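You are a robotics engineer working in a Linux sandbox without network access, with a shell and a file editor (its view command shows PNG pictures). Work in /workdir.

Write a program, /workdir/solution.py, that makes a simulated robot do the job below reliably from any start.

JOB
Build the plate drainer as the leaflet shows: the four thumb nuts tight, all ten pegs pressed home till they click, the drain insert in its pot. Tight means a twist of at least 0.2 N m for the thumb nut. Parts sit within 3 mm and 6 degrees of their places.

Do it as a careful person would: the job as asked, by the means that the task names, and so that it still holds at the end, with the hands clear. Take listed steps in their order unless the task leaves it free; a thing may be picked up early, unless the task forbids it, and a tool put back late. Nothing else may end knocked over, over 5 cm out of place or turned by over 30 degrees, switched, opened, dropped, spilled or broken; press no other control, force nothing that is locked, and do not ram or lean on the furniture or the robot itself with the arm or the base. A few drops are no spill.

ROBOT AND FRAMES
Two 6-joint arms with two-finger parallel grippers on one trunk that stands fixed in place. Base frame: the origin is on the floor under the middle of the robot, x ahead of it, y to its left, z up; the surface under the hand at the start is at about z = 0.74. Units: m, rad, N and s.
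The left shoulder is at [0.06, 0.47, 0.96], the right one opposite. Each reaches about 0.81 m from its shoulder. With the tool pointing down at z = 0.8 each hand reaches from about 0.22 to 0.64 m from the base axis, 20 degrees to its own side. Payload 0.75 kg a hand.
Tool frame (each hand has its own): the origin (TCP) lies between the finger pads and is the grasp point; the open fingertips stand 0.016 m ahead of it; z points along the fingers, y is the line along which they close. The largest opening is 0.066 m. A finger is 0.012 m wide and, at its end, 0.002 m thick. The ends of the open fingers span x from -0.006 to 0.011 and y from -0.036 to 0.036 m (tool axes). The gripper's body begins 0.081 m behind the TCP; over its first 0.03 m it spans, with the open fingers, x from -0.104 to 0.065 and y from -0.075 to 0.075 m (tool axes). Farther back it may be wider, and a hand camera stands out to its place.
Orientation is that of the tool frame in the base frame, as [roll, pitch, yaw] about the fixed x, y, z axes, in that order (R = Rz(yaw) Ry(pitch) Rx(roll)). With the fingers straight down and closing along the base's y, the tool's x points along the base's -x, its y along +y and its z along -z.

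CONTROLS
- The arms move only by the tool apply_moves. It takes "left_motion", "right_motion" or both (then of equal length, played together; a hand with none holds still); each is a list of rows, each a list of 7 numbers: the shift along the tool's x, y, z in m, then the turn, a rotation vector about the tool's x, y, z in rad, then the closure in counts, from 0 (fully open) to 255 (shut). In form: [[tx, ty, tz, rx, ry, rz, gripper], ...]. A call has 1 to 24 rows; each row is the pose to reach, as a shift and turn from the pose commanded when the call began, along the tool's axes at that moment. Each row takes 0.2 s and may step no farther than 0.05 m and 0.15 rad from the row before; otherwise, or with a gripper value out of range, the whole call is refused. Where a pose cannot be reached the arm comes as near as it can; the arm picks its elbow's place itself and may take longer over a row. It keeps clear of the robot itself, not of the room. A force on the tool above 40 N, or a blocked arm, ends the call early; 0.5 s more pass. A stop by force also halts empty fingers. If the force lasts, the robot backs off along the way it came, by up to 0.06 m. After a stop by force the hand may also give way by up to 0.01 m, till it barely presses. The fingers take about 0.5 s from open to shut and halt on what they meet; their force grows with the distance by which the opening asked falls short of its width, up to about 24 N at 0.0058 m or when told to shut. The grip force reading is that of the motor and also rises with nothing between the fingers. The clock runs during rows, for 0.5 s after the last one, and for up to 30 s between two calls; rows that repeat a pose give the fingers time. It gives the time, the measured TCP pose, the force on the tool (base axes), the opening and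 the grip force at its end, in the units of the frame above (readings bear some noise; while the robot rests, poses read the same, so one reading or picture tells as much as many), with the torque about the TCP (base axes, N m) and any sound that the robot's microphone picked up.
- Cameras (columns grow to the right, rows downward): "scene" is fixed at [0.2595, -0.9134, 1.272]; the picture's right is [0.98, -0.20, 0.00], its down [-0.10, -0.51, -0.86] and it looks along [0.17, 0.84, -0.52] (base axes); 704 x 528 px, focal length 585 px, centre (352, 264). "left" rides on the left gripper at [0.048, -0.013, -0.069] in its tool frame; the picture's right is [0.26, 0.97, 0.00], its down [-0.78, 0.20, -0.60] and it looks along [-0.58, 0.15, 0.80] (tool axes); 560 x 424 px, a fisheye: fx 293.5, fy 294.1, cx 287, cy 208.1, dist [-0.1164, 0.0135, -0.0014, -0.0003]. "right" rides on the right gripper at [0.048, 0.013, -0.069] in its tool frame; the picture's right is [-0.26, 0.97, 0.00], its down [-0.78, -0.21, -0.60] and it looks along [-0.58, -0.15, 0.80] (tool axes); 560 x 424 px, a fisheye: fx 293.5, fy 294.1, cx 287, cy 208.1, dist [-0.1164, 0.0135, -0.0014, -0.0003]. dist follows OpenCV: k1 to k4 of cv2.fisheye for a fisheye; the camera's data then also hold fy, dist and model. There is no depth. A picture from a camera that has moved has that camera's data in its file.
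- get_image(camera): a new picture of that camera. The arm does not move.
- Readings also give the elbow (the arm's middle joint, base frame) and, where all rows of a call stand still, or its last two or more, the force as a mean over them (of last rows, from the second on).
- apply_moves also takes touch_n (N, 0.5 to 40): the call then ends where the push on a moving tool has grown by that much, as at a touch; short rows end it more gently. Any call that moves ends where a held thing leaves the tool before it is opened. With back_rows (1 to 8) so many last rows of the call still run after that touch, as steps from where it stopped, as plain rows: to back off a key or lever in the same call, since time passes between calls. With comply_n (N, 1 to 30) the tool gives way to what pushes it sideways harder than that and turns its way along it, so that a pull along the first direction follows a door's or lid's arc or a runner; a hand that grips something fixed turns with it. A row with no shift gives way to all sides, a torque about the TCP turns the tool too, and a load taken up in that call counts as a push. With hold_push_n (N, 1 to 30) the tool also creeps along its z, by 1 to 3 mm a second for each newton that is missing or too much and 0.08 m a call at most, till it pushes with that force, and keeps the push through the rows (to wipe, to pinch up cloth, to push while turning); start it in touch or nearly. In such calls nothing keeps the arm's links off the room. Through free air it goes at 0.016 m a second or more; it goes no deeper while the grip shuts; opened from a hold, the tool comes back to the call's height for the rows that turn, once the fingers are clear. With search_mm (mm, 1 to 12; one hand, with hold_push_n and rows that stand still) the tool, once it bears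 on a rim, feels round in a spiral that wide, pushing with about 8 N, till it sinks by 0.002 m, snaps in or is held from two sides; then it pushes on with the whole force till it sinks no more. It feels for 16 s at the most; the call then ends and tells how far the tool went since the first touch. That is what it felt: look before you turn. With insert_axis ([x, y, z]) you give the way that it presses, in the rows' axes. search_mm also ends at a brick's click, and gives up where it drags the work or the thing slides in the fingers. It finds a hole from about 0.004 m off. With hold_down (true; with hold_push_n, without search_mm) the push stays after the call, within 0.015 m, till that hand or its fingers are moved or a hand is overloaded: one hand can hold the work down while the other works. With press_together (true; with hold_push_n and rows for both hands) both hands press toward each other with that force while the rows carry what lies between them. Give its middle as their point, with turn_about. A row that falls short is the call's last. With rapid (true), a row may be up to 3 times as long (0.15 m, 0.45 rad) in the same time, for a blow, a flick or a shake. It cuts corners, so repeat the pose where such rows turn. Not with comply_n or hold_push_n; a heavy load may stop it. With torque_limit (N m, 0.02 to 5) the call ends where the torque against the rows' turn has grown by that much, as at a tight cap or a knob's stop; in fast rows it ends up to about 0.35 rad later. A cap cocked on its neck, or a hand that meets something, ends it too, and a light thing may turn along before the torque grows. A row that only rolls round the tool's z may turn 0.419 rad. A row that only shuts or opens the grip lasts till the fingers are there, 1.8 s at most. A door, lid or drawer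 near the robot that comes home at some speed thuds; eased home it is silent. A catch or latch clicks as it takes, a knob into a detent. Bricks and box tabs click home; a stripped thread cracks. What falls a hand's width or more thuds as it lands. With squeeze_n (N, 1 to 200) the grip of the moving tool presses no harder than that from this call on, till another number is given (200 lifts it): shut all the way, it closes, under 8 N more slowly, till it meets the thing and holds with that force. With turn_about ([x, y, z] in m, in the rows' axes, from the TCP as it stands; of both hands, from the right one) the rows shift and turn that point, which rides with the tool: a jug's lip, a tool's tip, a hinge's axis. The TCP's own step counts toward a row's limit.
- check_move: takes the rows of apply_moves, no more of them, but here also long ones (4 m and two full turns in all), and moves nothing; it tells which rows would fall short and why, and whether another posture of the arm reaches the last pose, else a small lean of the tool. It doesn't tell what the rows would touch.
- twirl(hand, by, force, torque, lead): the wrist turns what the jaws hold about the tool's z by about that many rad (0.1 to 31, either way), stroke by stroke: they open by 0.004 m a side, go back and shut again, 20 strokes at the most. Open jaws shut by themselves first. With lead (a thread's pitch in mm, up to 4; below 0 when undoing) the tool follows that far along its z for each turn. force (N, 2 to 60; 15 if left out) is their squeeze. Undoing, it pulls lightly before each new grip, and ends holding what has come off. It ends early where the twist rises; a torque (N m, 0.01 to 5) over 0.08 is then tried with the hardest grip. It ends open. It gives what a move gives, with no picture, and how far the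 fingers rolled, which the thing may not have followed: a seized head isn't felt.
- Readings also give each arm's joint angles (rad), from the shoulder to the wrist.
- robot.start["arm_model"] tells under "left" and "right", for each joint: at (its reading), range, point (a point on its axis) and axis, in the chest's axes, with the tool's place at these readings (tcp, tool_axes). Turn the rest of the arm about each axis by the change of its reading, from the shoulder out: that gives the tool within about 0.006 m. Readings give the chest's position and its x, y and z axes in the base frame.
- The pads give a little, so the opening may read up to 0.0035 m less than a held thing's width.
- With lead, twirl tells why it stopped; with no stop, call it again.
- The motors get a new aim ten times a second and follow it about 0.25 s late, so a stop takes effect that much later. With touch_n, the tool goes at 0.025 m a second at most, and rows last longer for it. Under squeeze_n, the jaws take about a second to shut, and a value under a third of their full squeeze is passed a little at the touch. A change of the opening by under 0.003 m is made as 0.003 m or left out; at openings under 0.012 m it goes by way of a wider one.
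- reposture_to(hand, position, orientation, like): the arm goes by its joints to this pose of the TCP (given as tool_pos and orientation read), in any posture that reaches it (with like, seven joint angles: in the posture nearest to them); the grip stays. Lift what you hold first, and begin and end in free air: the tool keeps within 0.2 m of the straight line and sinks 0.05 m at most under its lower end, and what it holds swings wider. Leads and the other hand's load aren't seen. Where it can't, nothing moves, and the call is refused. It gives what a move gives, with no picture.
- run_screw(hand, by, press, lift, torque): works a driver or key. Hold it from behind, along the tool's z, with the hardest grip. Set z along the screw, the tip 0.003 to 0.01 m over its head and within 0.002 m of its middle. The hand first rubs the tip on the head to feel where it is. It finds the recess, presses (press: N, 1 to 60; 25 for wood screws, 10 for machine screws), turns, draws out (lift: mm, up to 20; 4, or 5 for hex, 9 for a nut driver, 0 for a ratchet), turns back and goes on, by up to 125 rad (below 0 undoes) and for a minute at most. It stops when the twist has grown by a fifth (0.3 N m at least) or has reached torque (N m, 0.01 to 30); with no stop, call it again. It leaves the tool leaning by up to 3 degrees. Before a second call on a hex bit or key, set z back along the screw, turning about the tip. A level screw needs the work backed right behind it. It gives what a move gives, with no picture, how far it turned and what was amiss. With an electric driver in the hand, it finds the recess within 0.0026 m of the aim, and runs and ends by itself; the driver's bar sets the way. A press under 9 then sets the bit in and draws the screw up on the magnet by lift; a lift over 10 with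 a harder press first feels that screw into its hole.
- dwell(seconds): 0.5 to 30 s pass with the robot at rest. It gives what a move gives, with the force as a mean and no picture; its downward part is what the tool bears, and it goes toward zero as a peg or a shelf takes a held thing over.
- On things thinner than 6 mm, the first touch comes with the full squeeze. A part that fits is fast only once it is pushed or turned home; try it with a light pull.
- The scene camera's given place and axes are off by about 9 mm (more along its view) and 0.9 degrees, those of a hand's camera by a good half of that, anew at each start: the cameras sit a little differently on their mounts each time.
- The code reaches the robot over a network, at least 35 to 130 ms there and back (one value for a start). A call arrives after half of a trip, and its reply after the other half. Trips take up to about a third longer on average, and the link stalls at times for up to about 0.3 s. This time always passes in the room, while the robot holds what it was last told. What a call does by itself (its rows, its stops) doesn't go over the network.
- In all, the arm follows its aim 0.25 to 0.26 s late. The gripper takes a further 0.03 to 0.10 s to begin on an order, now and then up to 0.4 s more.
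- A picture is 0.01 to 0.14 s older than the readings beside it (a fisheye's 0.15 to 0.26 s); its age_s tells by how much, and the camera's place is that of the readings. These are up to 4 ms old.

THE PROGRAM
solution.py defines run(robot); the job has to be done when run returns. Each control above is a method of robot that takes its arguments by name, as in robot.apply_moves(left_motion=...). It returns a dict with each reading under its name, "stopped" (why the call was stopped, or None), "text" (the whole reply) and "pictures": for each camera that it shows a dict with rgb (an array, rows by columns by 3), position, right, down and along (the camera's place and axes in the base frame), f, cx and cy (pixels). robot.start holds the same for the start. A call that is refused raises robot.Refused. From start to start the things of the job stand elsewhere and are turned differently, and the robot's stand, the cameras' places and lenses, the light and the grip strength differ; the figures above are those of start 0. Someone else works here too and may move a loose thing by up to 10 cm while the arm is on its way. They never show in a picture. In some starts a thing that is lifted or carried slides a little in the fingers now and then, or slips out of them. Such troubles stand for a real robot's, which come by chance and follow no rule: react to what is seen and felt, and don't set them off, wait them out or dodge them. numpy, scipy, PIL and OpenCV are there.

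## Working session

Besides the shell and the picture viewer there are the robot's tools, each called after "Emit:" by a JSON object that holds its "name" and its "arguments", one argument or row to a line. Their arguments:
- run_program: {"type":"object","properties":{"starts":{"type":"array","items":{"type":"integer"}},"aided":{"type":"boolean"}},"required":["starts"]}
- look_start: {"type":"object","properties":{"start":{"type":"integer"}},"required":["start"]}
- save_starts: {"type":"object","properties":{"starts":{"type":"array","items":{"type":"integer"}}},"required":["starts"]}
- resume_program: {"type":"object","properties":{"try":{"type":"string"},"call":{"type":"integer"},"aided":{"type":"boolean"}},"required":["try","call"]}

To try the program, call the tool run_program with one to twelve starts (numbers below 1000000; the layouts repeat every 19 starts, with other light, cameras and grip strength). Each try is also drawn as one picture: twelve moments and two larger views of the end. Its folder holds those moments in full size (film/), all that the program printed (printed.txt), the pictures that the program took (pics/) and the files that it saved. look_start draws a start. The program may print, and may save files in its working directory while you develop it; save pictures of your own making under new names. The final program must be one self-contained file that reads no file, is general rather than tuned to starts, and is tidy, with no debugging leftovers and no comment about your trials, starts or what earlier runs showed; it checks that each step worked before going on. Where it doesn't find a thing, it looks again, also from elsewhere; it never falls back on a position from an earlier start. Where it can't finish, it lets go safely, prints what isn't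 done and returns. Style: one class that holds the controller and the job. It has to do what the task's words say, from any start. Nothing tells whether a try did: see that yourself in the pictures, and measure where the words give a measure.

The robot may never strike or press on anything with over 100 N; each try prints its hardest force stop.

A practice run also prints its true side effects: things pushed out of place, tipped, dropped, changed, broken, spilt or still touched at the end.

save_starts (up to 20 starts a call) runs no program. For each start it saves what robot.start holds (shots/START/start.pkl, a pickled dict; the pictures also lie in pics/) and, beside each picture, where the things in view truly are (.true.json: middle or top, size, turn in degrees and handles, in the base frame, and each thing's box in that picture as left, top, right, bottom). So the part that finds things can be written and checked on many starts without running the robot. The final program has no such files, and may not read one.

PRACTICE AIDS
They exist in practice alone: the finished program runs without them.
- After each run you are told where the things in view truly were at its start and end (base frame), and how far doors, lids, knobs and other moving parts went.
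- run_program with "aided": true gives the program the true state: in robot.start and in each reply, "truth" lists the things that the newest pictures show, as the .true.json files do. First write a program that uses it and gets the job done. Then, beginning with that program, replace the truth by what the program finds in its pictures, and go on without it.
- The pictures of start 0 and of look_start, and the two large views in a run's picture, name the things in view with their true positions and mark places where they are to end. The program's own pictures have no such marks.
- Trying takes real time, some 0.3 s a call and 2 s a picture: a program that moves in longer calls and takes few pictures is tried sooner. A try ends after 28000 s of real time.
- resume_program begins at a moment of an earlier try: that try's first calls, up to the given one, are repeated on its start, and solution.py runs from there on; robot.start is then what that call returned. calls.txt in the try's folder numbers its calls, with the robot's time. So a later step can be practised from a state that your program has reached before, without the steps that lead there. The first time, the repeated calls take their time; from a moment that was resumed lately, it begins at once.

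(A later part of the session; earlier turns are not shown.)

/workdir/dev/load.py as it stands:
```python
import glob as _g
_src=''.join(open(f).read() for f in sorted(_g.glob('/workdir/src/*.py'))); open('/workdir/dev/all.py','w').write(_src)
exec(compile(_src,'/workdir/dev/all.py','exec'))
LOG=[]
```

```bash
cd /workdir && grep -n "install" runs/053_start71/log.txt | tail -5; awk '/> install peg 4 of the near row/{f=1} f' runs/053_start71/log.txt | cut -c1-210 | head -260
```

```text
1941:> install peg 2 of the near row
2026:< install None
2030:> install peg 3 of the near row
2134:< install None
2138:> install peg 4 of the near row
> install peg 4 of the near row
  > pick peg@(526.3,-298.0,793.9) l0 right a-0.26 r0.0 o30 c1.1
    > travel right (529.2,-297.2,870.8)l14
      #891 1457.8 app L17 (288.2,418.3,1020.9) s0.349 q5=-0.23 F[7, -3, 2] Tz0.03 w35.8
         e(-1.8,-1.7,0.9) 202120
      #892 1461.2 app R14 (527.8,-295.0,871.4) s0.462 q5=0.11 F[1, 0, 3] Tz0.04 w49.9
         e(-1.4,2.2,0.5) 222000
    < travel True
    look #893
    - sight_loose peg@(526.3,-298.0,793.9) l0 = None [5 fits s0.42 n66 d(-4.7,0.7,0.1) r(0.5,0.5,0.4)]
    #894 1462.5 app R3 (524.3,-295.9,859.5) s0.456 q5=0.11 F[1, 0, 3] Tz0.07 w29.8
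       e(-0.3,0.6,0.6) 122101
    #895 1463.9 app R4 (524.3,-295.7,829.8) s0.451 q5=0.11 F[1, 2, 3] Tz0.05 w29.8
       e(-0.3,0.8,0.8) 022101
    #896 1464.7 app R1 (523.7,-296.0,829.5) s0.450 q5=0.11 F[-2, -1, 0] Tz0.03 w10.9
    #897 1466.7 app R7 (522.9,-296.0,870.4) s0.457 q5=0.10 F[0, -1, -5] Tz-0.01 w10.9
       e(-0.8,0.0,0.9) 100220
  < pick True
  > fit_in right peg 4 of the near row
    > start right peg 4 of the near row
      > travel right (349.2,57.8,881.9)l14
        #898 1471.1 app R19 (345.8,56.0,881.9) s0.560 q5=-0.14 F[-6, -11, -1] Tz-0.01 w10.9
           e(-3.4,-1.8,-0.0) 220220
      < travel True
      > line_up right peg 4 of the near row (349.2,57.8,844.4)l14 None
        #899 1472.7 app R5 (349.1,58.0,864.1) s0.560 q5=-0.14 F[-4, -7, 0] Tz0.01 w10.9
           e(-0.1,0.2,-0.8) 021100
        look #900
        - sight_held right True = True [22 fits s0.82 n70 d(1.3,0.3,-0.8) r(1.0,23.9,0.1)]
          - sight_base  = None [4 fits s0.46 n83 d(3.7,-1.2,-0.7) r(0.8,1.3,-11.3)]
        - aim peg 4 of the near row = (348.4,55.4,809.9)l0 [7 fits s0.97 n97 d(-39.5,43.4,31.9) r(-0.6,1.0,1.4)]
      < line_up (350.4,59.0,843.7)l12
      > enter right peg 4 of the near row (350.4,59.0,843.7)l12 0 0
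        #901 1474.5 app R4 (348.9,57.5,857.7) s0.561 q5=-0.14 F[-3, -7, 6] Tz0.02 w10.9
        #902 1475.7 app R3 (348.9,57.6,857.7) s0.561 q5=-0.14 F[-3, -5, 8] Tz-0.06 w10.6
      < enter False
      #903 1476.9 app R3 (348.8,57.6,865.4) s0.561 q5=-0.14 F[0, 0, -4] Tz0.00 w10.9
      > line_up right peg 4 of the near row (350.4,59.0,843.7)l12 (348.9,57.6,857.7)l14
        #904 1478.1 app R3 (350.6,57.9,864.9) s0.571 q5=-0.14 F[-8, -13, -1] Tz-0.02 w10.9
           e(0.3,-1.0,0.7) 020221
        look #905
        - sight_held right True = True [22 fits s0.85 n66 d(0.2,0.3,-0.7) r(-5.3,-3.7,1.8)]
          - sight_base  = None [4 fits s0.51 n92 d(3.4,-0.7,-1.1) r(-0.2,1.9,-11.1)]
        - aim peg 4 of the near row = (348.3,55.3,809.9)l0 [7 fits s0.95 n94 d(-39.6,43.5,31.8) r(-0.4,1.3,0.3)]
      < line_up (350.6,59.2,844.0)l11
      > enter right peg 4 of the near row (350.6,59.2,844.0)l11 0 0
        #906 1479.4 app R2 (351.9,60.7,865.7) s0.571 q5=-0.15 F[4, 7, 1] Tz-0.02 w10.9
        #907 1480.4 app R2 (351.0,58.7,865.2) s0.571 q5=-0.15 F[0, 2, -1] Tz-0.01 w10.9
        #908 1481.4 app R2 (351.5,59.3,866.2) s0.572 q5=-0.15 F[-4, -7, -1] Tz-0.01 w10.9
        #909 1482.4 app R2 (351.8,59.8,866.7) s0.571 q5=-0.15 F[-4, -6, -2] Tz0.01 w10.9
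        #910 1483.8 app R4 (350.9,58.3,855.6) s0.571 q5=-0.15 F[-2, -1, 4] Tz0.00 w10.9
        #911 1485.0 app R3 (350.9,58.0,853.1) s0.572 q5=-0.15 F[-4, -7, 5] Tz0.02 w10.6
        #912 1486.2 app R3 (350.4,57.4,850.6) s0.572 q5=-0.15 F[0, -1, 7] Tz-0.03 w10.6
        #913 1487.6 app R4 (350.7,57.5,848.8) s0.572 q5=-0.15 F[4, 5, 10] Tz-0.03 w10.9
      < enter True
      > lodge right peg 4 of the near row (350.6,59.2,844.0)l11
        look #914
        - sight_held right = True [1 fits s0.82 n65 d(0.0,0.3,-0.2) r(-4.8,-2.2,1.8)]
        > let_go right 0.0236
          #915 1488.5 app R1 (348.7,54.5,842.5) s0.571 q5=-0.15 F[5, 9, -2] Tz-0.05 w23.7
          #916 1490.5 app R6 (348.6,53.4,891.4) s0.579 q5=-0.14 F[1, 4, -4] Tz-0.01 w23.7
             e(0.6,1.5,4.1) 000122
        < let_go None
      < lodge True
    < start True
  < fit_in None
  > press peg@(348.2,55.2,816.6) l0 peg 4 of the near row
    > travel right (346.9,52.9,897.1)l17
      #917 1492.8 app R8 (347.0,53.0,898.6) s0.554 q5=-0.01 F[8, 13, 0] Tz0.01 w35.8
         e(0.0,0.0,1.5) 202002
    < travel True
      look #918
        - sight_base  = (392.6,43.7,741.4)l0 [4 fits s0.53 n116 d(0.6,0.3,1.4) r(7.7,-2.2,5.8)]
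      - aim peg 4 of the near row = (348.2,54.9,810.6)l0 [7 fits s0.88 n79 d(-39.7,43.5,32.9) r(7.9,-1.6,3.9)]
    - standing right peg@(348.2,55.2,816.6) l0 peg 4 of the near row = 0.01191 
    #919 1493.8 app R1 (347.3,53.4,901.2) s0.555 q5=-0.01 F[-4, -7, -2] Tz0.01 w0.0
    #920 1495.0 app R3 (345.5,50.4,887.1) s0.548 q5=-0.02 F[7, 12, 0] Tz-0.02 w0.0
       e(0.2,1.2,1.1) 102100
    #921 1496.0 app R2 (345.5,50.3,887.3) s0.548 q5=-0.02 F[5, 9, -2] Tz-0.01 w0.0
       e(0.2,1.1,1.3) 102101
    #922 1497.8 app R6 (344.2,47.6,865.5) s0.543 q5=-0.01 F[1, 2, 2] Tz0.02 w0.0
       e(-1.1,-1.5,-6.5) 122101
    #923 1499.0 app R3 (342.3,43.9,845.8) s0.542 q5=-0.01 F[0, 2, 4] Tz0.02 w0.0
       e(-3.0,-5.3,-17.7) 122100
    #924 1500.3 app R4 (343.2,43.9,867.4) s0.546 q5=-0.02 F[1, 0, -4] Tz-0.03 w0.0
       e(0.9,-0.0,1.6) 100121
    > travel right (347.0,53.1,889.5)l17
      #925 1502.4 app R7 (346.8,52.5,890.6) s0.550 q5=-0.01 F[-4, -10, 0] Tz-0.05 w35.8
         e(-0.2,-0.6,1.1) 220101
    < travel True
      look #926
        - sight_base  = (396.6,42.1,737.7)l0 [4 fits s0.53 n111 d(4.4,-1.6,-2.1) r(-2.4,4.1,-14.1)]
      - aim peg 4 of the near row = (349.3,55.3,808.5)l0 [7 fits s0.72 n91 d(-38.6,43.1,30.4) r(-3.4,5.2,-12.7)]
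    - standing right peg@(348.3,55.4,809.0) l0 peg 4 of the near row = 0.01251 
    #927 1503.5 app R1 (346.6,52.3,890.7) s0.551 q5=-0.01 F[0, 2, -1] Tz0.01 w0.0
    #928 1504.5 app R2 (348.0,49.2,884.5) s0.548 q5=-0.02 F[1, 3, 2] Tz-0.02 w0.0
       e(0.7,-2.2,0.0) 022101
    #929 1505.5 app R2 (347.5,50.6,884.3) s0.549 q5=-0.02 F[-1, -3, 1] Tz-0.01 w0.0
       e(0.2,-0.8,-0.2) 220112
    #930 1507.4 app R6 (347.6,50.7,869.5) s0.546 q5=-0.02 F[1, 1, 8] Tz-0.01 w0.0
       e(0.4,-0.7,-0.5) 122101
    #931 1508.6 app R3 (346.8,52.1,868.6) s0.546 q5=-0.02 F[4, 5, 18] Tz0.03 w0.0
       e(-0.4,0.6,1.1) 222102
    #932 1509.8 app R3 (346.9,52.1,868.4) s0.548 q5=-0.01 F[-5, -8, 16] Tz0.01 w0.0
       e(-0.8,-0.7,1.8) 120121
    #933 1511.0 app R3 (340.9,40.5,829.1) s0.543 q5=-0.01 F[0, 0, 3] Tz0.02 w0.0
       e(-6.7,-12.2,-37.4) 022200
    #934 1512.3 app R4 (340.6,40.0,852.8) s0.546 q5=-0.01 F[0, 0, -5] Tz-0.00 w0.0
       e(-0.3,-0.5,3.8) 100121
    > travel right (347.6,52.8,889.5)l17
      #935 1514.4 app R7 (348.7,55.9,895.2) s0.554 q5=-0.02 F[2, 4, -3] Tz-0.04 w35.8
         e(1.1,3.1,5.7) 100101
    < travel True
      look #936
        - sight_base  = (396.5,41.9,738.0)l0 [4 fits s0.51 n102 d(3.6,-0.7,-1.7) r(-2.0,4.4,1.5)]
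      - aim peg 4 of the near row = (349.7,55.4,808.4)l0 [7 fits s0.68 n90 d(-38.5,44.2,30.3) r(-2.6,5.2,-1.8)]
    - standing right peg@(348.9,55.1,809.0) l0 peg 4 of the near row = 0.01319 
    #937 1515.5 app R1 (348.8,56.1,895.5) s0.554 q5=-0.02 F[-2, -4, -1] Tz-0.03 w0.0
    #938 1516.7 app R3 (347.9,53.7,883.4) s0.551 q5=-0.02 F[1, 2, 3] Tz-0.04 w0.0
       e(-0.9,0.0,-1.7) 022101
    #939 1518.5 app R6 (348.8,54.8,870.8) s0.549 q5=-0.02 F[-5, -10, 6] Tz-0.02 w0.0
       e(-0.0,1.1,0.9) 022101
    #940 1519.7 app R3 (348.6,54.8,870.4) s0.550 q5=-0.02 F[1, 3, 17] Tz0.01 w0.0
       e(-0.2,1.1,1.6) 122111
    #941 1520.8 app R3 (345.0,50.0,865.8) s0.546 q5=-0.01 F[0, 1, 2] Tz0.01 w0.0
       e(-3.1,-2.9,-2.6) 102101
    #942 1522.3 app R4 (342.4,42.9,827.9) s0.545 q5=-0.02 F[-5, -9, 0] Tz0.01 w0.0
       e(-5.8,-10.0,-35.9) 020101
    #943 1523.7 app R4 (342.3,42.9,849.9) s0.548 q5=-0.02 F[0, 0, -4] Tz0.01 w0.0
       e(-0.0,0.0,2.0) 100121
  < press False
  > press peg@(349.4,55.2,809.0) l0 peg 4 of the near row
    > travel right (348.1,52.9,889.5)l17
      #944 1526.0 app R8 (347.5,52.0,892.2) s0.552 q5=-0.02 F[5, 8, -1] Tz-0.04 w35.8
         e(-0.6,-1.0,2.7) 102101
    < travel True
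      look #945
        - sight_base  = (396.8,41.9,737.6)l0 [4 fits s0.53 n108 d(3.4,-0.7,-1.9) r(-2.2,4.6,1.1)]
      - aim peg 4 of the near row = (349.6,55.4,808.2)l0 [7 fits s0.70 n89 d(-39.1,44.1,30.1) r(-3.2,5.6,-1.2)]
    - standing right peg@(349.4,55.2,809.0) l0 peg 4 of the near row = 0.01333 
    #946 1527.5 app R1 (347.6,52.0,892.5) s0.552 q5=-0.02 F[2, 4, 0] Tz-0.01 w0.0
    #947 1528.5 app R2 (350.5,54.4,886.5) s0.553 q5=-0.02 F[-5, -9, 0] Tz-0.01 w0.0
       e(0.7,0.3,1.5) 020101
    #948 1530.5 app R7 (351.2,56.4,871.0) s0.551 q5=-0.02 F[5, 8, 13] Tz-0.02 w0.0
       e(1.4,2.3,1.3) 122101
    #949 1531.7 app R3 (349.4,53.2,869.9) s0.549 q5=-0.01 F[4, 6, 10] Tz-0.04 w0.0
       e(-0.4,-1.0,0.9) 112121
    #950 1532.9 app R3 (345.1,46.6,859.2) s0.545 q5=-0.01 F[2, 4, 1] Tz-0.00 w0.0
       e(-2.9,-6.3,-8.8) 202101
    #951 1534.3 app R4 (345.2,47.3,881.1) s0.549 q5=-0.01 F[1, 1, -4] Tz-0.02 w0.0
       e(0.2,0.7,2.0) 100121
    > travel right (348.0,52.9,889.5)l17
      #952 1536.4 app R7 (348.5,53.0,889.7) s0.552 q5=-0.01 F[-5, -9, 0] Tz-0.03 w35.8
         e(0.5,0.1,0.2) 120101
    < travel True
      look #953
        - sight_base  = (396.6,42.2,737.8)l0 [4 fits s0.54 n108 d(3.7,-0.6,-2.2) r(-2.0,5.3,2.2)]
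      - aim peg 4 of the near row = (349.2,55.5,808.7)l0 [7 fits s0.73 n90 d(-39.5,44.3,30.6) r(-2.7,6.7,3.4)]
    - standing right peg@(349.2,55.2,809.0) l0 peg 4 of the near row = 0.01358 
    #954 1538.0 app R1 (348.7,53.7,891.3) s0.553 q5=-0.02 F[0, -2, -1] Tz-0.01 w0.0
    #955 1539.0 app R2 (349.5,55.4,885.9) s0.554 q5=-0.01 F[-5, -11, 0] Tz-0.03 w0.0
       e(-0.8,0.8,0.1) 020111
    #956 1540.8 app R6 (349.9,54.7,871.4) s0.551 q5=-0.02 F[-1, 0, 8] Tz-0.01 w0.0
       e(-0.4,0.1,1.2) 022100
    #957 1541.9 app R3 (349.8,55.6,870.5) s0.551 q5=-0.01 F[-1, -2, 14] Tz-0.06 w0.0
       e(-0.5,1.0,1.1) 022201
    #958 1543.1 app R3 (344.1,49.2,863.5) s0.547 q5=-0.01 F[1, 3, 1] Tz0.02 w0.0
       e(-3.4,-3.8,-5.0) 202101
    #959 1544.5 app R4 (343.4,40.9,824.0) s0.544 q5=-0.02 F[1, 2, 3] Tz0.01 w0.0
       e(-4.1,-12.1,-37.5) 021101
    #960 1545.9 app R4 (345.3,43.3,847.6) s0.550 q5=-0.02 F[0, 2, -5] Tz-0.02 w0.0
       e(1.9,2.4,3.6) 100121
    > travel right (347.5,53.0,889.5)l17
      #961 1548.2 app R8 (347.5,53.5,892.3) s0.552 q5=-0.01 F[8, 13, -1] Tz0.01 w35.8
         e(0.0,0.5,2.8) 202102
    < travel True
      look #962
        - sight_base  = None [4 fits s0.50 n109 d(4.0,-0.8,-2.3) r(-2.7,5.2,-1.6)]
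      - aim peg 4 of the near row = (348.0,55.3,811.3)l0 [7 fits s0.90 n81 d(-40.2,44.0,33.2) r(-0.9,1.0,4.8)]
    - standing right peg@(348.7,55.3,809.0) l0 peg 4 of the near row = 0.01282 
    #963 1549.8 app R1 (347.4,52.9,892.0) s0.552 q5=-0.01 F[-3, -4, -3] Tz-0.01 w0.0
    #964 1550.7 app R2 (351.1,53.5,887.8) s0.553 q5=-0.02 F[-7, -12, 0] Tz-0.06 w0.0
       e(0.6,-1.0,0.3) 020110
    #965 1552.5 app R6 (349.7,52.7,868.0) s0.551 q5=-0.02 F[1, 0, 5] Tz-0.02 w0.0
       e(-0.8,-1.7,-4.7) 222101
    #966 1553.7 app R3 (347.3,48.1,847.0) s0.549 q5=-0.02 F[0, 2, 3] Tz0.02 w0.0
       e(-3.2,-6.4,-19.0) 122101
    #967 1555.1 app R4 (347.3,48.0,870.5) s0.552 q5=-0.02 F[0, 0, -5] Tz-0.04 w0.0
       e(-0.0,-0.1,3.5) 100121
  < press False
  > pick peg@(347.9,55.3,809.0) l0 left a0.00 r0.0 o30 c2.3
    > travel left (350.4,52.1,885.0)l0
      #968 1560.0 app R20 (288.5,-420.5,1021.5) s0.351 q5=0.20 F[5, 3, 2] Tz0.03 w0.0
      #969 1560.8 app R1 (288.5,-420.5,1021.4) s0.351 q5=0.20 F[6, 2, 2] Tz0.01 w0.0
         e(-1.5,-0.5,1.4) 002102
      #970 1565.0 app L18 (348.0,51.7,883.0) s0.522 q5=-0.06 F[0, -1, 4] Tz-0.04 w49.9
         e(-2.3,-0.4,-2.0) 022102
    < travel True
    look #971
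    - sight_loose peg@(347.9,55.3,809.0) l0 = ASTRAY [5 fits s0.15 n51 d(-0.8,5.0,-0.0) r(-0.2,-0.7,0.2)]
  < pick ASTRAY
  > find_base 
    > travel left (391.7,43.2,900.0)l11
      #972 1569.5 app L18 (390.8,43.2,903.2) s0.517 q5=1.49 F[7, -10, 0] Tz-0.03 w65.9
         e(-0.9,-0.0,3.2) 202002
    < travel True
    look #973
    > travel left (391.7,43.2,900.0)l11
      #974 1573.7 app L18 (391.7,43.0,899.9) s0.520 q5=-0.01 F[-6, 9, -1] Tz-0.00 w65.9
         e(0.0,-0.3,-0.1) 220120
    < travel True
    look #975
    > travel left (391.7,43.2,900.0)l11
      #976 1578.1 app L18 (392.4,43.4,901.9) s0.518 q5=-1.51 F[5, -6, -1] Tz0.00 w65.9
         e(0.7,0.2,1.9) 202100
    < travel True
    look #977
  < find_base None
  > search peg [0.3479 0.0553 0.809 ]
    > travel left (347.9,55.3,940.0)l11
      #978 1588.9 app L20 (357.2,52.0,934.2) s0.503 q5=0.73 F[6, -10, -2] Tz-0.03 w65.9
      #979 1591.5 app L10 (346.1,56.6,943.1) s0.496 q5=1.49 F[4, -6, -2] Tz-0.01 w65.9
         e(-1.8,1.3,3.1) 002122
    < travel True
    look #980
    > travel left (347.9,55.3,900.0)l11
      #981 1595.9 app L18 (348.4,56.3,898.6) s0.484 q5=-0.00 F[-2, 3, 2] Tz0.00 w65.9
         e(0.5,1.0,-1.4) 222100
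    < travel True
    look #982
    > travel left (347.9,55.3,940.0)l11
      #983 1600.2 app L18 (347.8,54.9,943.4) s0.497 q5=-1.51 F[3, -4, -4] Tz0.01 w65.9
         e(-0.1,-0.3,3.4) 000220
    < travel True
    look #984
  < search None
  > pick peg@(526.2,-260.1,793.0) l0 right a-0.26 r0.0 o30 c1.1
    > travel right (529.2,-259.3,870.0)l14
      #985 1604.7 app L17 (288.9,421.7,1021.5) s0.350 q5=-0.22 F[5, -1, 1] Tz0.06 w65.9
         e(-1.1,1.7,1.5) 202022
      #986 1608.5 app R15 (529.0,-259.2,869.8) s0.477 q5=0.18 F[2, 0, 3] Tz0.02 w50.2
         e(-0.2,0.1,-0.2) 222000
    < travel True
    look #987
    - sight_loose peg@(526.2,-260.1,793.0) l0 = None [1 fits s0.56 n66 d(-2.9,0.6,-0.4) r(0.3,-2.2,0.6)]
    #988 1609.8 app R3 (525.3,-258.4,857.9) s0.471 q5=0.20 F[2, 0, 2] Tz0.02 w29.4
       e(-0.9,0.2,0.3) 222002
    #989 1611.2 app R4 (523.9,-259.2,824.3) s0.465 q5=0.20 F[-1, 0, 3] Tz0.01 w29.4
       e(-2.3,-0.5,-3.3) 022101
    #990 1612.5 app R1 (523.8,-259.1,824.2) s0.465 q5=0.20 F[-4, -1, 0] Tz-0.02 w9.3
    #991 1614.5 app R7 (524.0,-259.5,865.5) s0.471 q5=0.20 F[1, 0, -5] Tz-0.02 w9.3
       e(0.2,-0.4,1.3) 100220
  < pick True
  > fit_in right peg 4 of the near row
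    > start right peg 4 of the near row
      > travel right (348.6,55.9,878.0)l14
        #992 1618.3 app R16 (353.6,53.4,879.0) s0.563 q5=-0.15 F[-5, -13, 0] Tz0.01 w9.3
           e(5.0,-2.5,1.0) 220220
      < travel True
      > line_up right peg 4 of the near row (348.6,55.9,840.5)l14 None
```

View /workdir/runs/053_start71/film.png

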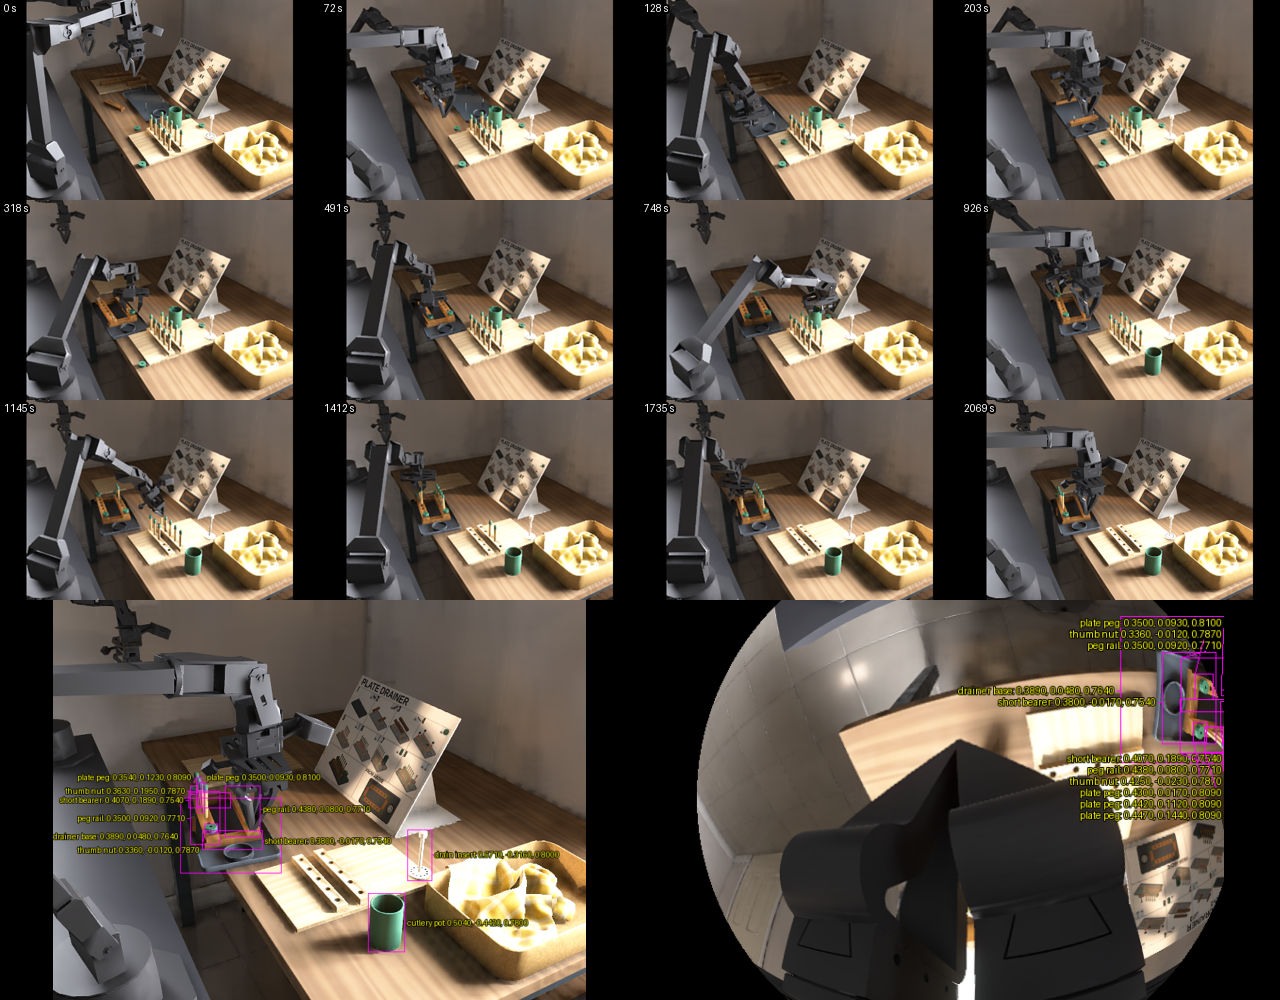

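```bash
cd /workdir && ./py dev/ov.py 053_start71 914 918 926 936 953 971 -c 3 -s 0.9; awk '/> install peg 4 of the near row/{f=1} f' runs/053_start71/log.txt | cut -c1-190 | sed -n '260,420p'
```

```text
      > line_up right peg 4 of the near row (348.6,55.9,840.5)l14 None
        #993 1619.9 app R5 (352.9,52.7,861.5) s0.557 q5=-0.15 F[1, -3, 3] Tz-0.03 w9.3
           e(4.3,-3.2,0.5) 222201
        look #994
        - sight_held right True = True [130 fits s0.63 n63 d(1.8,-0.2,-0.6) r(4.9,128.5,-1.6)]
          - sight_base  = None [4 fits s0.50 n87 d(3.1,-1.4,-1.0) r(0.2,1.7,-16.9)]
        - aim peg 4 of the near row = (347.7,54.7,807.6)l0 [7 fits s0.84 n98 d(-40.3,43.0,29.5) r(-0.1,0.4,-1.5)]
      < line_up (349.1,57.4,836.0)l15
      > enter right peg 4 of the near row (349.1,57.4,836.0)l15 0 0
        #995 1622.0 app R2 (354.6,55.9,862.2) s0.557 q5=-0.15 F[6, 6, 0] Tz-0.02 w9.3
        #996 1623.0 app R2 (354.1,56.2,862.7) s0.557 q5=-0.15 F[1, -8, -2] Tz0.01 w9.3
        #997 1624.0 app R2 (353.9,58.1,862.7) s0.557 q5=-0.16 F[7, 5, 0] Tz-0.00 w9.3
        #998 1625.1 app R2 (351.1,57.3,863.5) s0.558 q5=-0.16 F[0, -8, -2] Tz-0.04 w9.3
        #999 1626.1 app R2 (351.2,58.1,864.1) s0.558 q5=-0.16 F[0, -8, -1] Tz-0.02 w9.3
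        #1000 1627.7 app R5 (351.8,56.9,851.8) s0.559 q5=-0.16 F[-3, -8, 8] Tz-0.06 w9.3
        #1001 1628.9 app R3 (352.3,57.3,851.7) s0.560 q5=-0.15 F[-2, -4, 9] Tz-0.00 w9.3
      < enter False
      #1002 1630.1 app R3 (354.0,59.1,857.3) s0.561 q5=-0.16 F[1, -1, -4] Tz-0.05 w9.3
      > line_up right peg 4 of the near row (349.1,57.4,836.0)l15 (352.3,57.3,851.7)l14
        #1003 1631.3 app R3 (354.4,55.5,857.4) s0.557 q5=-0.16 F[9, 12, -1] Tz-0.08 w9.3
           e(5.4,-1.8,0.9) 002200
        look #1004
        - sight_held right True = True [22 fits s0.71 n60 d(0.0,0.1,-0.9) r(1.2,14.7,-0.3)]
          - sight_base  = None [4 fits s0.40 n74 d(5.0,-0.7,-1.4) r(-0.2,2.8,-20.5)]
        - aim peg 4 of the near row = (348.0,55.4,810.0)l0 [7 fits s0.89 n98 d(-39.3,44.2,32.0) r(-0.5,0.7,-0.1)]
        #1005 1633.0 app R3 (353.5,56.9,859.0) s0.542 q5=-0.19 F[10, 9, -1] Tz-0.10 w9.3
           e(3.9,-0.9,-0.3) 202200
        look #1006
        - sight_held right True = True [22 fits s0.70 n84 d(2.2,-0.1,-1.4) r(11.7,90.7,-4.5)]
          - sight_base  = None [4 fits s0.30 n60 d(3.9,-0.6,-0.4) r(1.7,0.5,-15.0)]
        - aim peg 4 of the near row = (348.1,55.5,809.9)l0 [7 fits s0.88 n97 d(-39.5,43.7,31.9) r(-0.4,0.4,-1.1)]
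        #1007 1634.6 app R3 (354.9,54.4,859.1) s0.523 q5=-0.23 F[7, 8, -3] Tz-0.11 w9.3
           e(5.3,-2.9,-0.9) 002200
        look #1008
        - sight_held right True = True [22 fits s0.79 n69 d(0.1,0.0,-0.4) r(-0.3,19.6,0.5)]
          - sight_base  = None [4 fits s0.24 n42 d(4.3,-1.2,-0.6) r(1.2,0.9,-23.8)]
        - aim peg 4 of the near row = (348.1,55.2,809.9)l0 [7 fits s0.84 n98 d(-39.5,43.4,31.8) r(-0.2,0.4,-1.3)]
        #1009 1636.2 app R3 (353.6,54.9,861.2) s0.510 q5=-0.27 F[8, 8, -3] Tz-0.18 w9.3
           e(4.1,-1.5,0.7) 202200
        look #1010
        - sight_held right True = True [22 fits s0.79 n73 d(-0.1,-0.2,0.1) r(5.1,25.2,-3.6)]
          - sight_base  = None [4 fits s0.31 n38 d(5.1,-0.0,0.0) r(0.1,0.1,-0.7)]
        - aim peg 4 of the near row = (348.0,54.8,810.8)l0 [7 fits s0.79 n87 d(-39.5,43.2,32.8) r(0.1,-0.6,-2.0)]
        #1011 1637.8 app R3 (354.4,53.2,860.9) s0.497 q5=-0.34 F[8, 8, -3] Tz-0.12 w9.3
           e(5.4,-2.1,0.1) 002200
        look #1012
        - sight_held right True = True [22 fits s0.85 n78 d(0.5,0.1,-0.7) r(0.8,27.7,0.3)]
          - sight_base  = None [4 fits s0.33 n35 d(5.5,1.6,0.1) r(0.6,0.3,19.3)]
        - aim peg 4 of the near row = (347.4,54.4,810.8)l0 [7 fits s0.77 n82 d(-40.0,43.4,32.8) r(-0.2,-0.1,-0.2)]
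      < line_up (348.4,54.6,840.9)l36
      > enter right peg 4 of the near row (348.4,54.6,840.9)l36 0 0
        #1013 1639.3 app R2 (353.5,56.7,863.1) s0.497 q5=-0.33 F[-2, -9, -2] Tz-0.15 w9.3
        #1014 1640.2 app R2 (352.1,57.5,863.6) s0.498 q5=-0.34 F[2, -6, -2] Tz-0.05 w9.3
        #1015 1641.5 app R2 (351.3,58.0,864.6) s0.499 q5=-0.34 F[2, -4, 0] Tz-0.14 w9.3
        #1016 1642.4 app R2 (350.6,59.0,864.9) s0.499 q5=-0.33 F[0, -8, -2] Tz-0.07 w9.3
        #1017 1643.4 app R2 (349.8,59.4,865.2) s0.499 q5=-0.35 F[3, -4, 0] Tz-0.09 w9.3
        #1018 1645.0 app R5 (349.3,57.3,850.1) s0.500 q5=-0.33 F[-2, -7, 3] Tz0.07 w9.3
        #1019 1646.2 app R3 (350.1,58.4,849.9) s0.501 q5=-0.32 F[-2, -6, 8] Tz-0.00 w9.0
        #1020 1647.4 app R3 (350.6,59.2,849.5) s0.502 q5=-0.33 F[0, -4, 11] Tz-0.03 w9.0
        #1021 1648.8 app R4 (351.0,59.7,849.3) s0.502 q5=-0.32 F[0, -2, 11] Tz-0.01 w9.0
        #1022 1650.3 app R4 (351.4,60.5,849.0) s0.502 q5=-0.32 F[0, -1, 11] Tz0.02 w9.0
        #1023 1651.7 app R4 (351.4,60.8,848.9) s0.502 q5=-0.32 F[-1, -5, 11] Tz0.02 w9.0
      < enter False
      #1024 1653.3 app R5 (350.3,63.7,867.9) s0.506 q5=-0.30 F[0, 0, -5] Tz0.03 w9.0
         e(-1.1,2.9,5.6) 100022
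      > line_up right peg 4 of the near row (348.4,54.6,840.9)l36 None
        #1025 1654.7 app R4 (349.6,55.3,865.2) s0.488 q5=-0.38 F[6, 10, -3] Tz-0.04 w9.0
           e(1.2,0.8,3.8) 002200
        look #1026
        - sight_held right True = True [22 fits s0.68 n102 d(2.2,0.4,-2.4) r(-13.3,146.9,11.3)]
          - sight_base  = None [4 fits s0.28 n33 d(4.9,-0.9,-0.0) r(-0.1,0.1,-6.8)]
        - aim peg 4 of the near row = (347.6,54.0,809.8)l0 [7 fits s0.81 n66 d(-39.3,43.3,31.8) r(-0.5,0.7,1.7)]
        #1027 1656.5 app R4 (348.5,55.6,860.7) s0.464 q5=-0.73 F[5, 6, -4] Tz-0.06 w9.0
           e(-0.4,0.9,2.6) 002200
        look #1028
        - sight_held right True = True [30 fits s0.63 n107 d(1.4,0.0,-1.7) r(-0.7,103.9,1.2)]
          - sight_base  = None [4 fits s0.30 n28 d(5.4,-0.5,0.0) r(0.0,0.1,10.3)]
        - aim peg 4 of the near row = (347.8,54.1,809.8)l0 [7 fits s0.80 n60 d(-39.3,43.9,31.8) r(-0.1,0.5,0.6)]
        #1029 1658.4 app R3 (349.0,53.3,859.5) s0.448 q5=-1.63 F[4, 6, -5] Tz-0.03 w9.0
           e(0.3,-0.8,1.3) 002200
        look #1030
        - sight_held right True = True [22 fits s0.82 n93 d(1.0,-0.2,-1.6) r(2.4,52.9,-3.3)]
          - sight_base  = None [4 fits s0.30 n24 d(4.1,0.0,0.0) r(0.2,0.2,-7.1)]
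        - aim peg 4 of the near row = (347.5,53.7,810.2)l0 [7 fits s0.81 n54 d(-39.7,43.3,32.3) r(0.0,0.1,-1.5)]
        #1031 1660.0 app R3 (351.5,54.5,858.2) s0.443 q5=-2.19 F[2, -1, 5] Tz-0.12 w9.0
           e(2.6,-0.1,-0.2) 022220
        look #1032
        - sight_held right True = True [22 fits s0.84 n97 d(0.6,-0.2,-1.2) r(5.1,59.3,-6.9)]
          - sight_base  = None [4 fits s0.27 n22 d(0.4,0.3,0.2) r(0.3,0.1,-3.4)]
        - aim peg 4 of the near row = (348.1,53.6,808.2)l0 [7 fits s0.74 n45 d(-38.9,43.6,30.2) r(-0.3,0.3,1.2)]
        #1033 1661.5 app R3 (351.5,53.6,858.2) s0.435 q5=-2.55 F[1, 0, 5] Tz-0.10 w9.0
           e(2.5,-0.0,2.0) 022220
        look #1034
        - sight_held right True = True [22 fits s0.77 n100 d(0.2,-0.2,-1.2) r(5.3,25.9,-8.4)]
          - sight_base  = None [4 fits s0.30 n19 d(-0.2,0.8,0.0) r(0.2,0.3,-5.3)]
        - aim peg 4 of the near row = None [7 fits s0.75 n39 d(-39.7,43.8,30.9) r(0.2,0.0,-1.7)]
      < line_up None
    < start False
    > swivel right -0.52
      > travel right (411.5,-427.2,829.1)l62
        #1035 1666.4 app R20 (303.7,-70.6,833.8) s0.446 q5=0.13 F[-1, 0, -5] Tz0.03 w9.0
        #1036 1671.0 app R20 (345.4,-297.6,834.2) s0.450 q5=1.60 F[-5, -2, 2] Tz-0.02 w9.0
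        #1037 1675.2 app R18 (412.3,-425.8,829.9) s0.454 q5=2.63 F[-4, -1, 2] Tz-0.05 w9.0
           e(0.9,1.4,0.7) 020022
      < travel True
      #1038 1676.8 app R5 (414.2,-425.5,809.4) s0.457 q5=2.64 F[-5, 0, 13] Tz-0.20 w9.0
         e(2.7,1.6,7.3) 020102
      #1039 1679.3 app R9 (415.2,-424.2,807.6) s0.405 q5=2.47 F[7, 3, -1] Tz-0.01 w9.0
         e(0.4,-0.8,1.7) 002200
      #1040 1680.7 app R4 (414.5,-422.6,828.1) s0.407 q5=2.44 F[-1, -1, -5] Tz-0.06 w9.0
         e(-0.7,1.5,0.4) 100220
    < swivel None
    > start right peg 4 of the near row
      > travel right (346.9,50.9,874.2)l29
        #1041 1685.4 app R20 (402.0,-45.0,870.3) s0.492 q5=0.72 F[-4, -7, 1] Tz-0.05 w9.0
        #1042 1687.8 app R9 (339.3,58.6,874.8) s0.507 q5=0.25 F[-4, -9, 1] Tz-0.02 w9.0
           e(-7.6,7.7,0.7) 220200
      < travel True
      > line_up right peg 4 of the near row (346.9,50.9,836.7)l29 None
        #1043 1689.3 app R5 (346.0,52.6,855.7) s0.503 q5=0.24 F[0, 0, 2] Tz0.02 w9.0
           e(-0.9,1.7,-1.5) 022100
        look #1044
        - sight_held right True = True [136 fits s0.48 n66 d(-5.8,-0.4,7.4) r(6.2,-106.8,-1.4)]
          - sight_base  = None [4 fits s0.45 n77 d(3.9,1.0,-1.1) r(-1.5,-0.2,-6.8)]
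        - aim peg 4 of the near row = (347.7,55.1,809.9)l0 [7 fits s0.90 n103 d(-39.8,45.2,31.9) r(-2.0,0.0,1.0)]
        #1045 1691.5 app R3 (341.4,60.5,858.6) s0.494 q5=0.29 F[6, 10, -2] Tz-0.01 w9.0
           e(-6.5,5.6,2.7) 202002
        look #1046
        - sight_held right True = False [136 fits s0.53 n83 d(5.4,0.7,-2.1) r(-12.8,116.0,12.0)]
        #1047 1694.0 app R5 (347.1,55.4,870.1) s0.495 q5=0.30 F[4, 8, -3] Tz0.04 w9.0
           e(-0.8,0.5,2.2) 002022
        look #1048
        - sight_held right True = True [136 fits s0.56 n83 d(5.4,0.7,-2.1) r(-12.1,115.7,11.8)]
          - sight_base  = None [4 fits s0.45 n40 d(0.3,-1.4,0.9) r(-3.3,-2.0,-0.5)]
        - aim peg 4 of the near row = (348.0,55.2,809.6)l0 [7 fits s0.92 n105 d(-39.2,43.8,31.5) r(-1.8,-0.2,0.3)]
        #1049 1696.1 app R3 (349.2,57.3,855.9) s0.503 q5=0.28 F[-5, -10, 0] Tz0.00 w9.0
           e(-1.2,0.0,-0.7) 020220
      < line_up (350.4,57.3,835.0)l31
      > enter right peg 4 of the near row (350.4,57.3,835.0)l31 0 0
        #1050 1697.1 app R2 (351.0,61.0,858.4) s0.504 q5=0.28 F[4, 6, -2] Tz0.05 w9.0
        #1051 1698.1 app R2 (350.6,59.0,856.9) s0.503 q5=0.29 F[2, 1, -2] Tz0.05 w9.0
        #1052 1699.5 app R4 (347.2,58.7,846.7) s0.503 q5=0.30 F[-2, -5, 4] Tz0.05 w9.0
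        #1053 1700.7 app R3 (346.3,59.0,846.1) s0.503 q5=0.29 F[0, -2, 8] Tz-0.08 w9.0
        #1054 1701.9 app R3 (346.3,59.9,846.1) s0.504 q5=0.29 F[-1, -3, 10] Tz-0.04 w9.0
      < enter False
      #1055 1703.2 app R4 (347.1,65.4,859.8) s0.507 q5=0.29 F[2, 3, -4] Tz0.06 w9.0
      > line_up right peg 4 of the near row (350.4,57.3,835.0)l31 (346.3,59.9,846.1)l31
        #1056 1704.6 app R4 (351.9,59.6,859.1) s0.504 q5=0.27 F[5, 10, -3] Tz-0.06 w9.0
           e(1.5,2.2,3.6) 002200
        look #1057
        - sight_held right True = True [22 fits s0.63 n75 d(0.5,-0.1,-0.5) r(3.4,22.0,-1.9)]
          - sight_base  = None [4 fits s0.36 n42 d(1.0,-0.1,0.5) r(-1.6,-0.9,4.5)]
        - aim peg 4 of the near row = (348.1,55.5,809.9)l0 [7 fits s0.92 n109 d(-39.5,44.0,31.8) r(-1.5,-0.3,0.6)]
      < line_up (352.1,59.4,832.7)l32
      > enter right peg 4 of the near row (352.1,59.4,832.7)l32 0 0
        #1058 1705.8 app R2 (350.9,63.2,861.7) s0.505 q5=0.27 F[-2, -4, 0] Tz0.00 w9.0
        #1059 1706.8 app R2 (354.2,64.1,863.4) s0.505 q5=0.28 F[0, 0, -1] Tz-0.01 w9.0
        #1060 1707.8 app R2 (351.5,65.0,862.9) s0.505 q5=0.28 F[2, 2, -2] Tz0.05 w9.0
        #1061 1708.8 app R2 (352.6,62.4,862.0) s0.505 q5=0.28 F[-2, -4, -2] Tz-0.04 w9.0
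        #1062 1709.8 app R2 (354.0,63.3,864.1) s0.506 q5=0.28 F[-1, -2, 0] Tz-0.01 w9.0
        #1063 1711.5 app R6 (351.2,63.2,846.3) s0.507 q5=0.29 F[-3, -7, 6] Tz-0.02 w9.0
```

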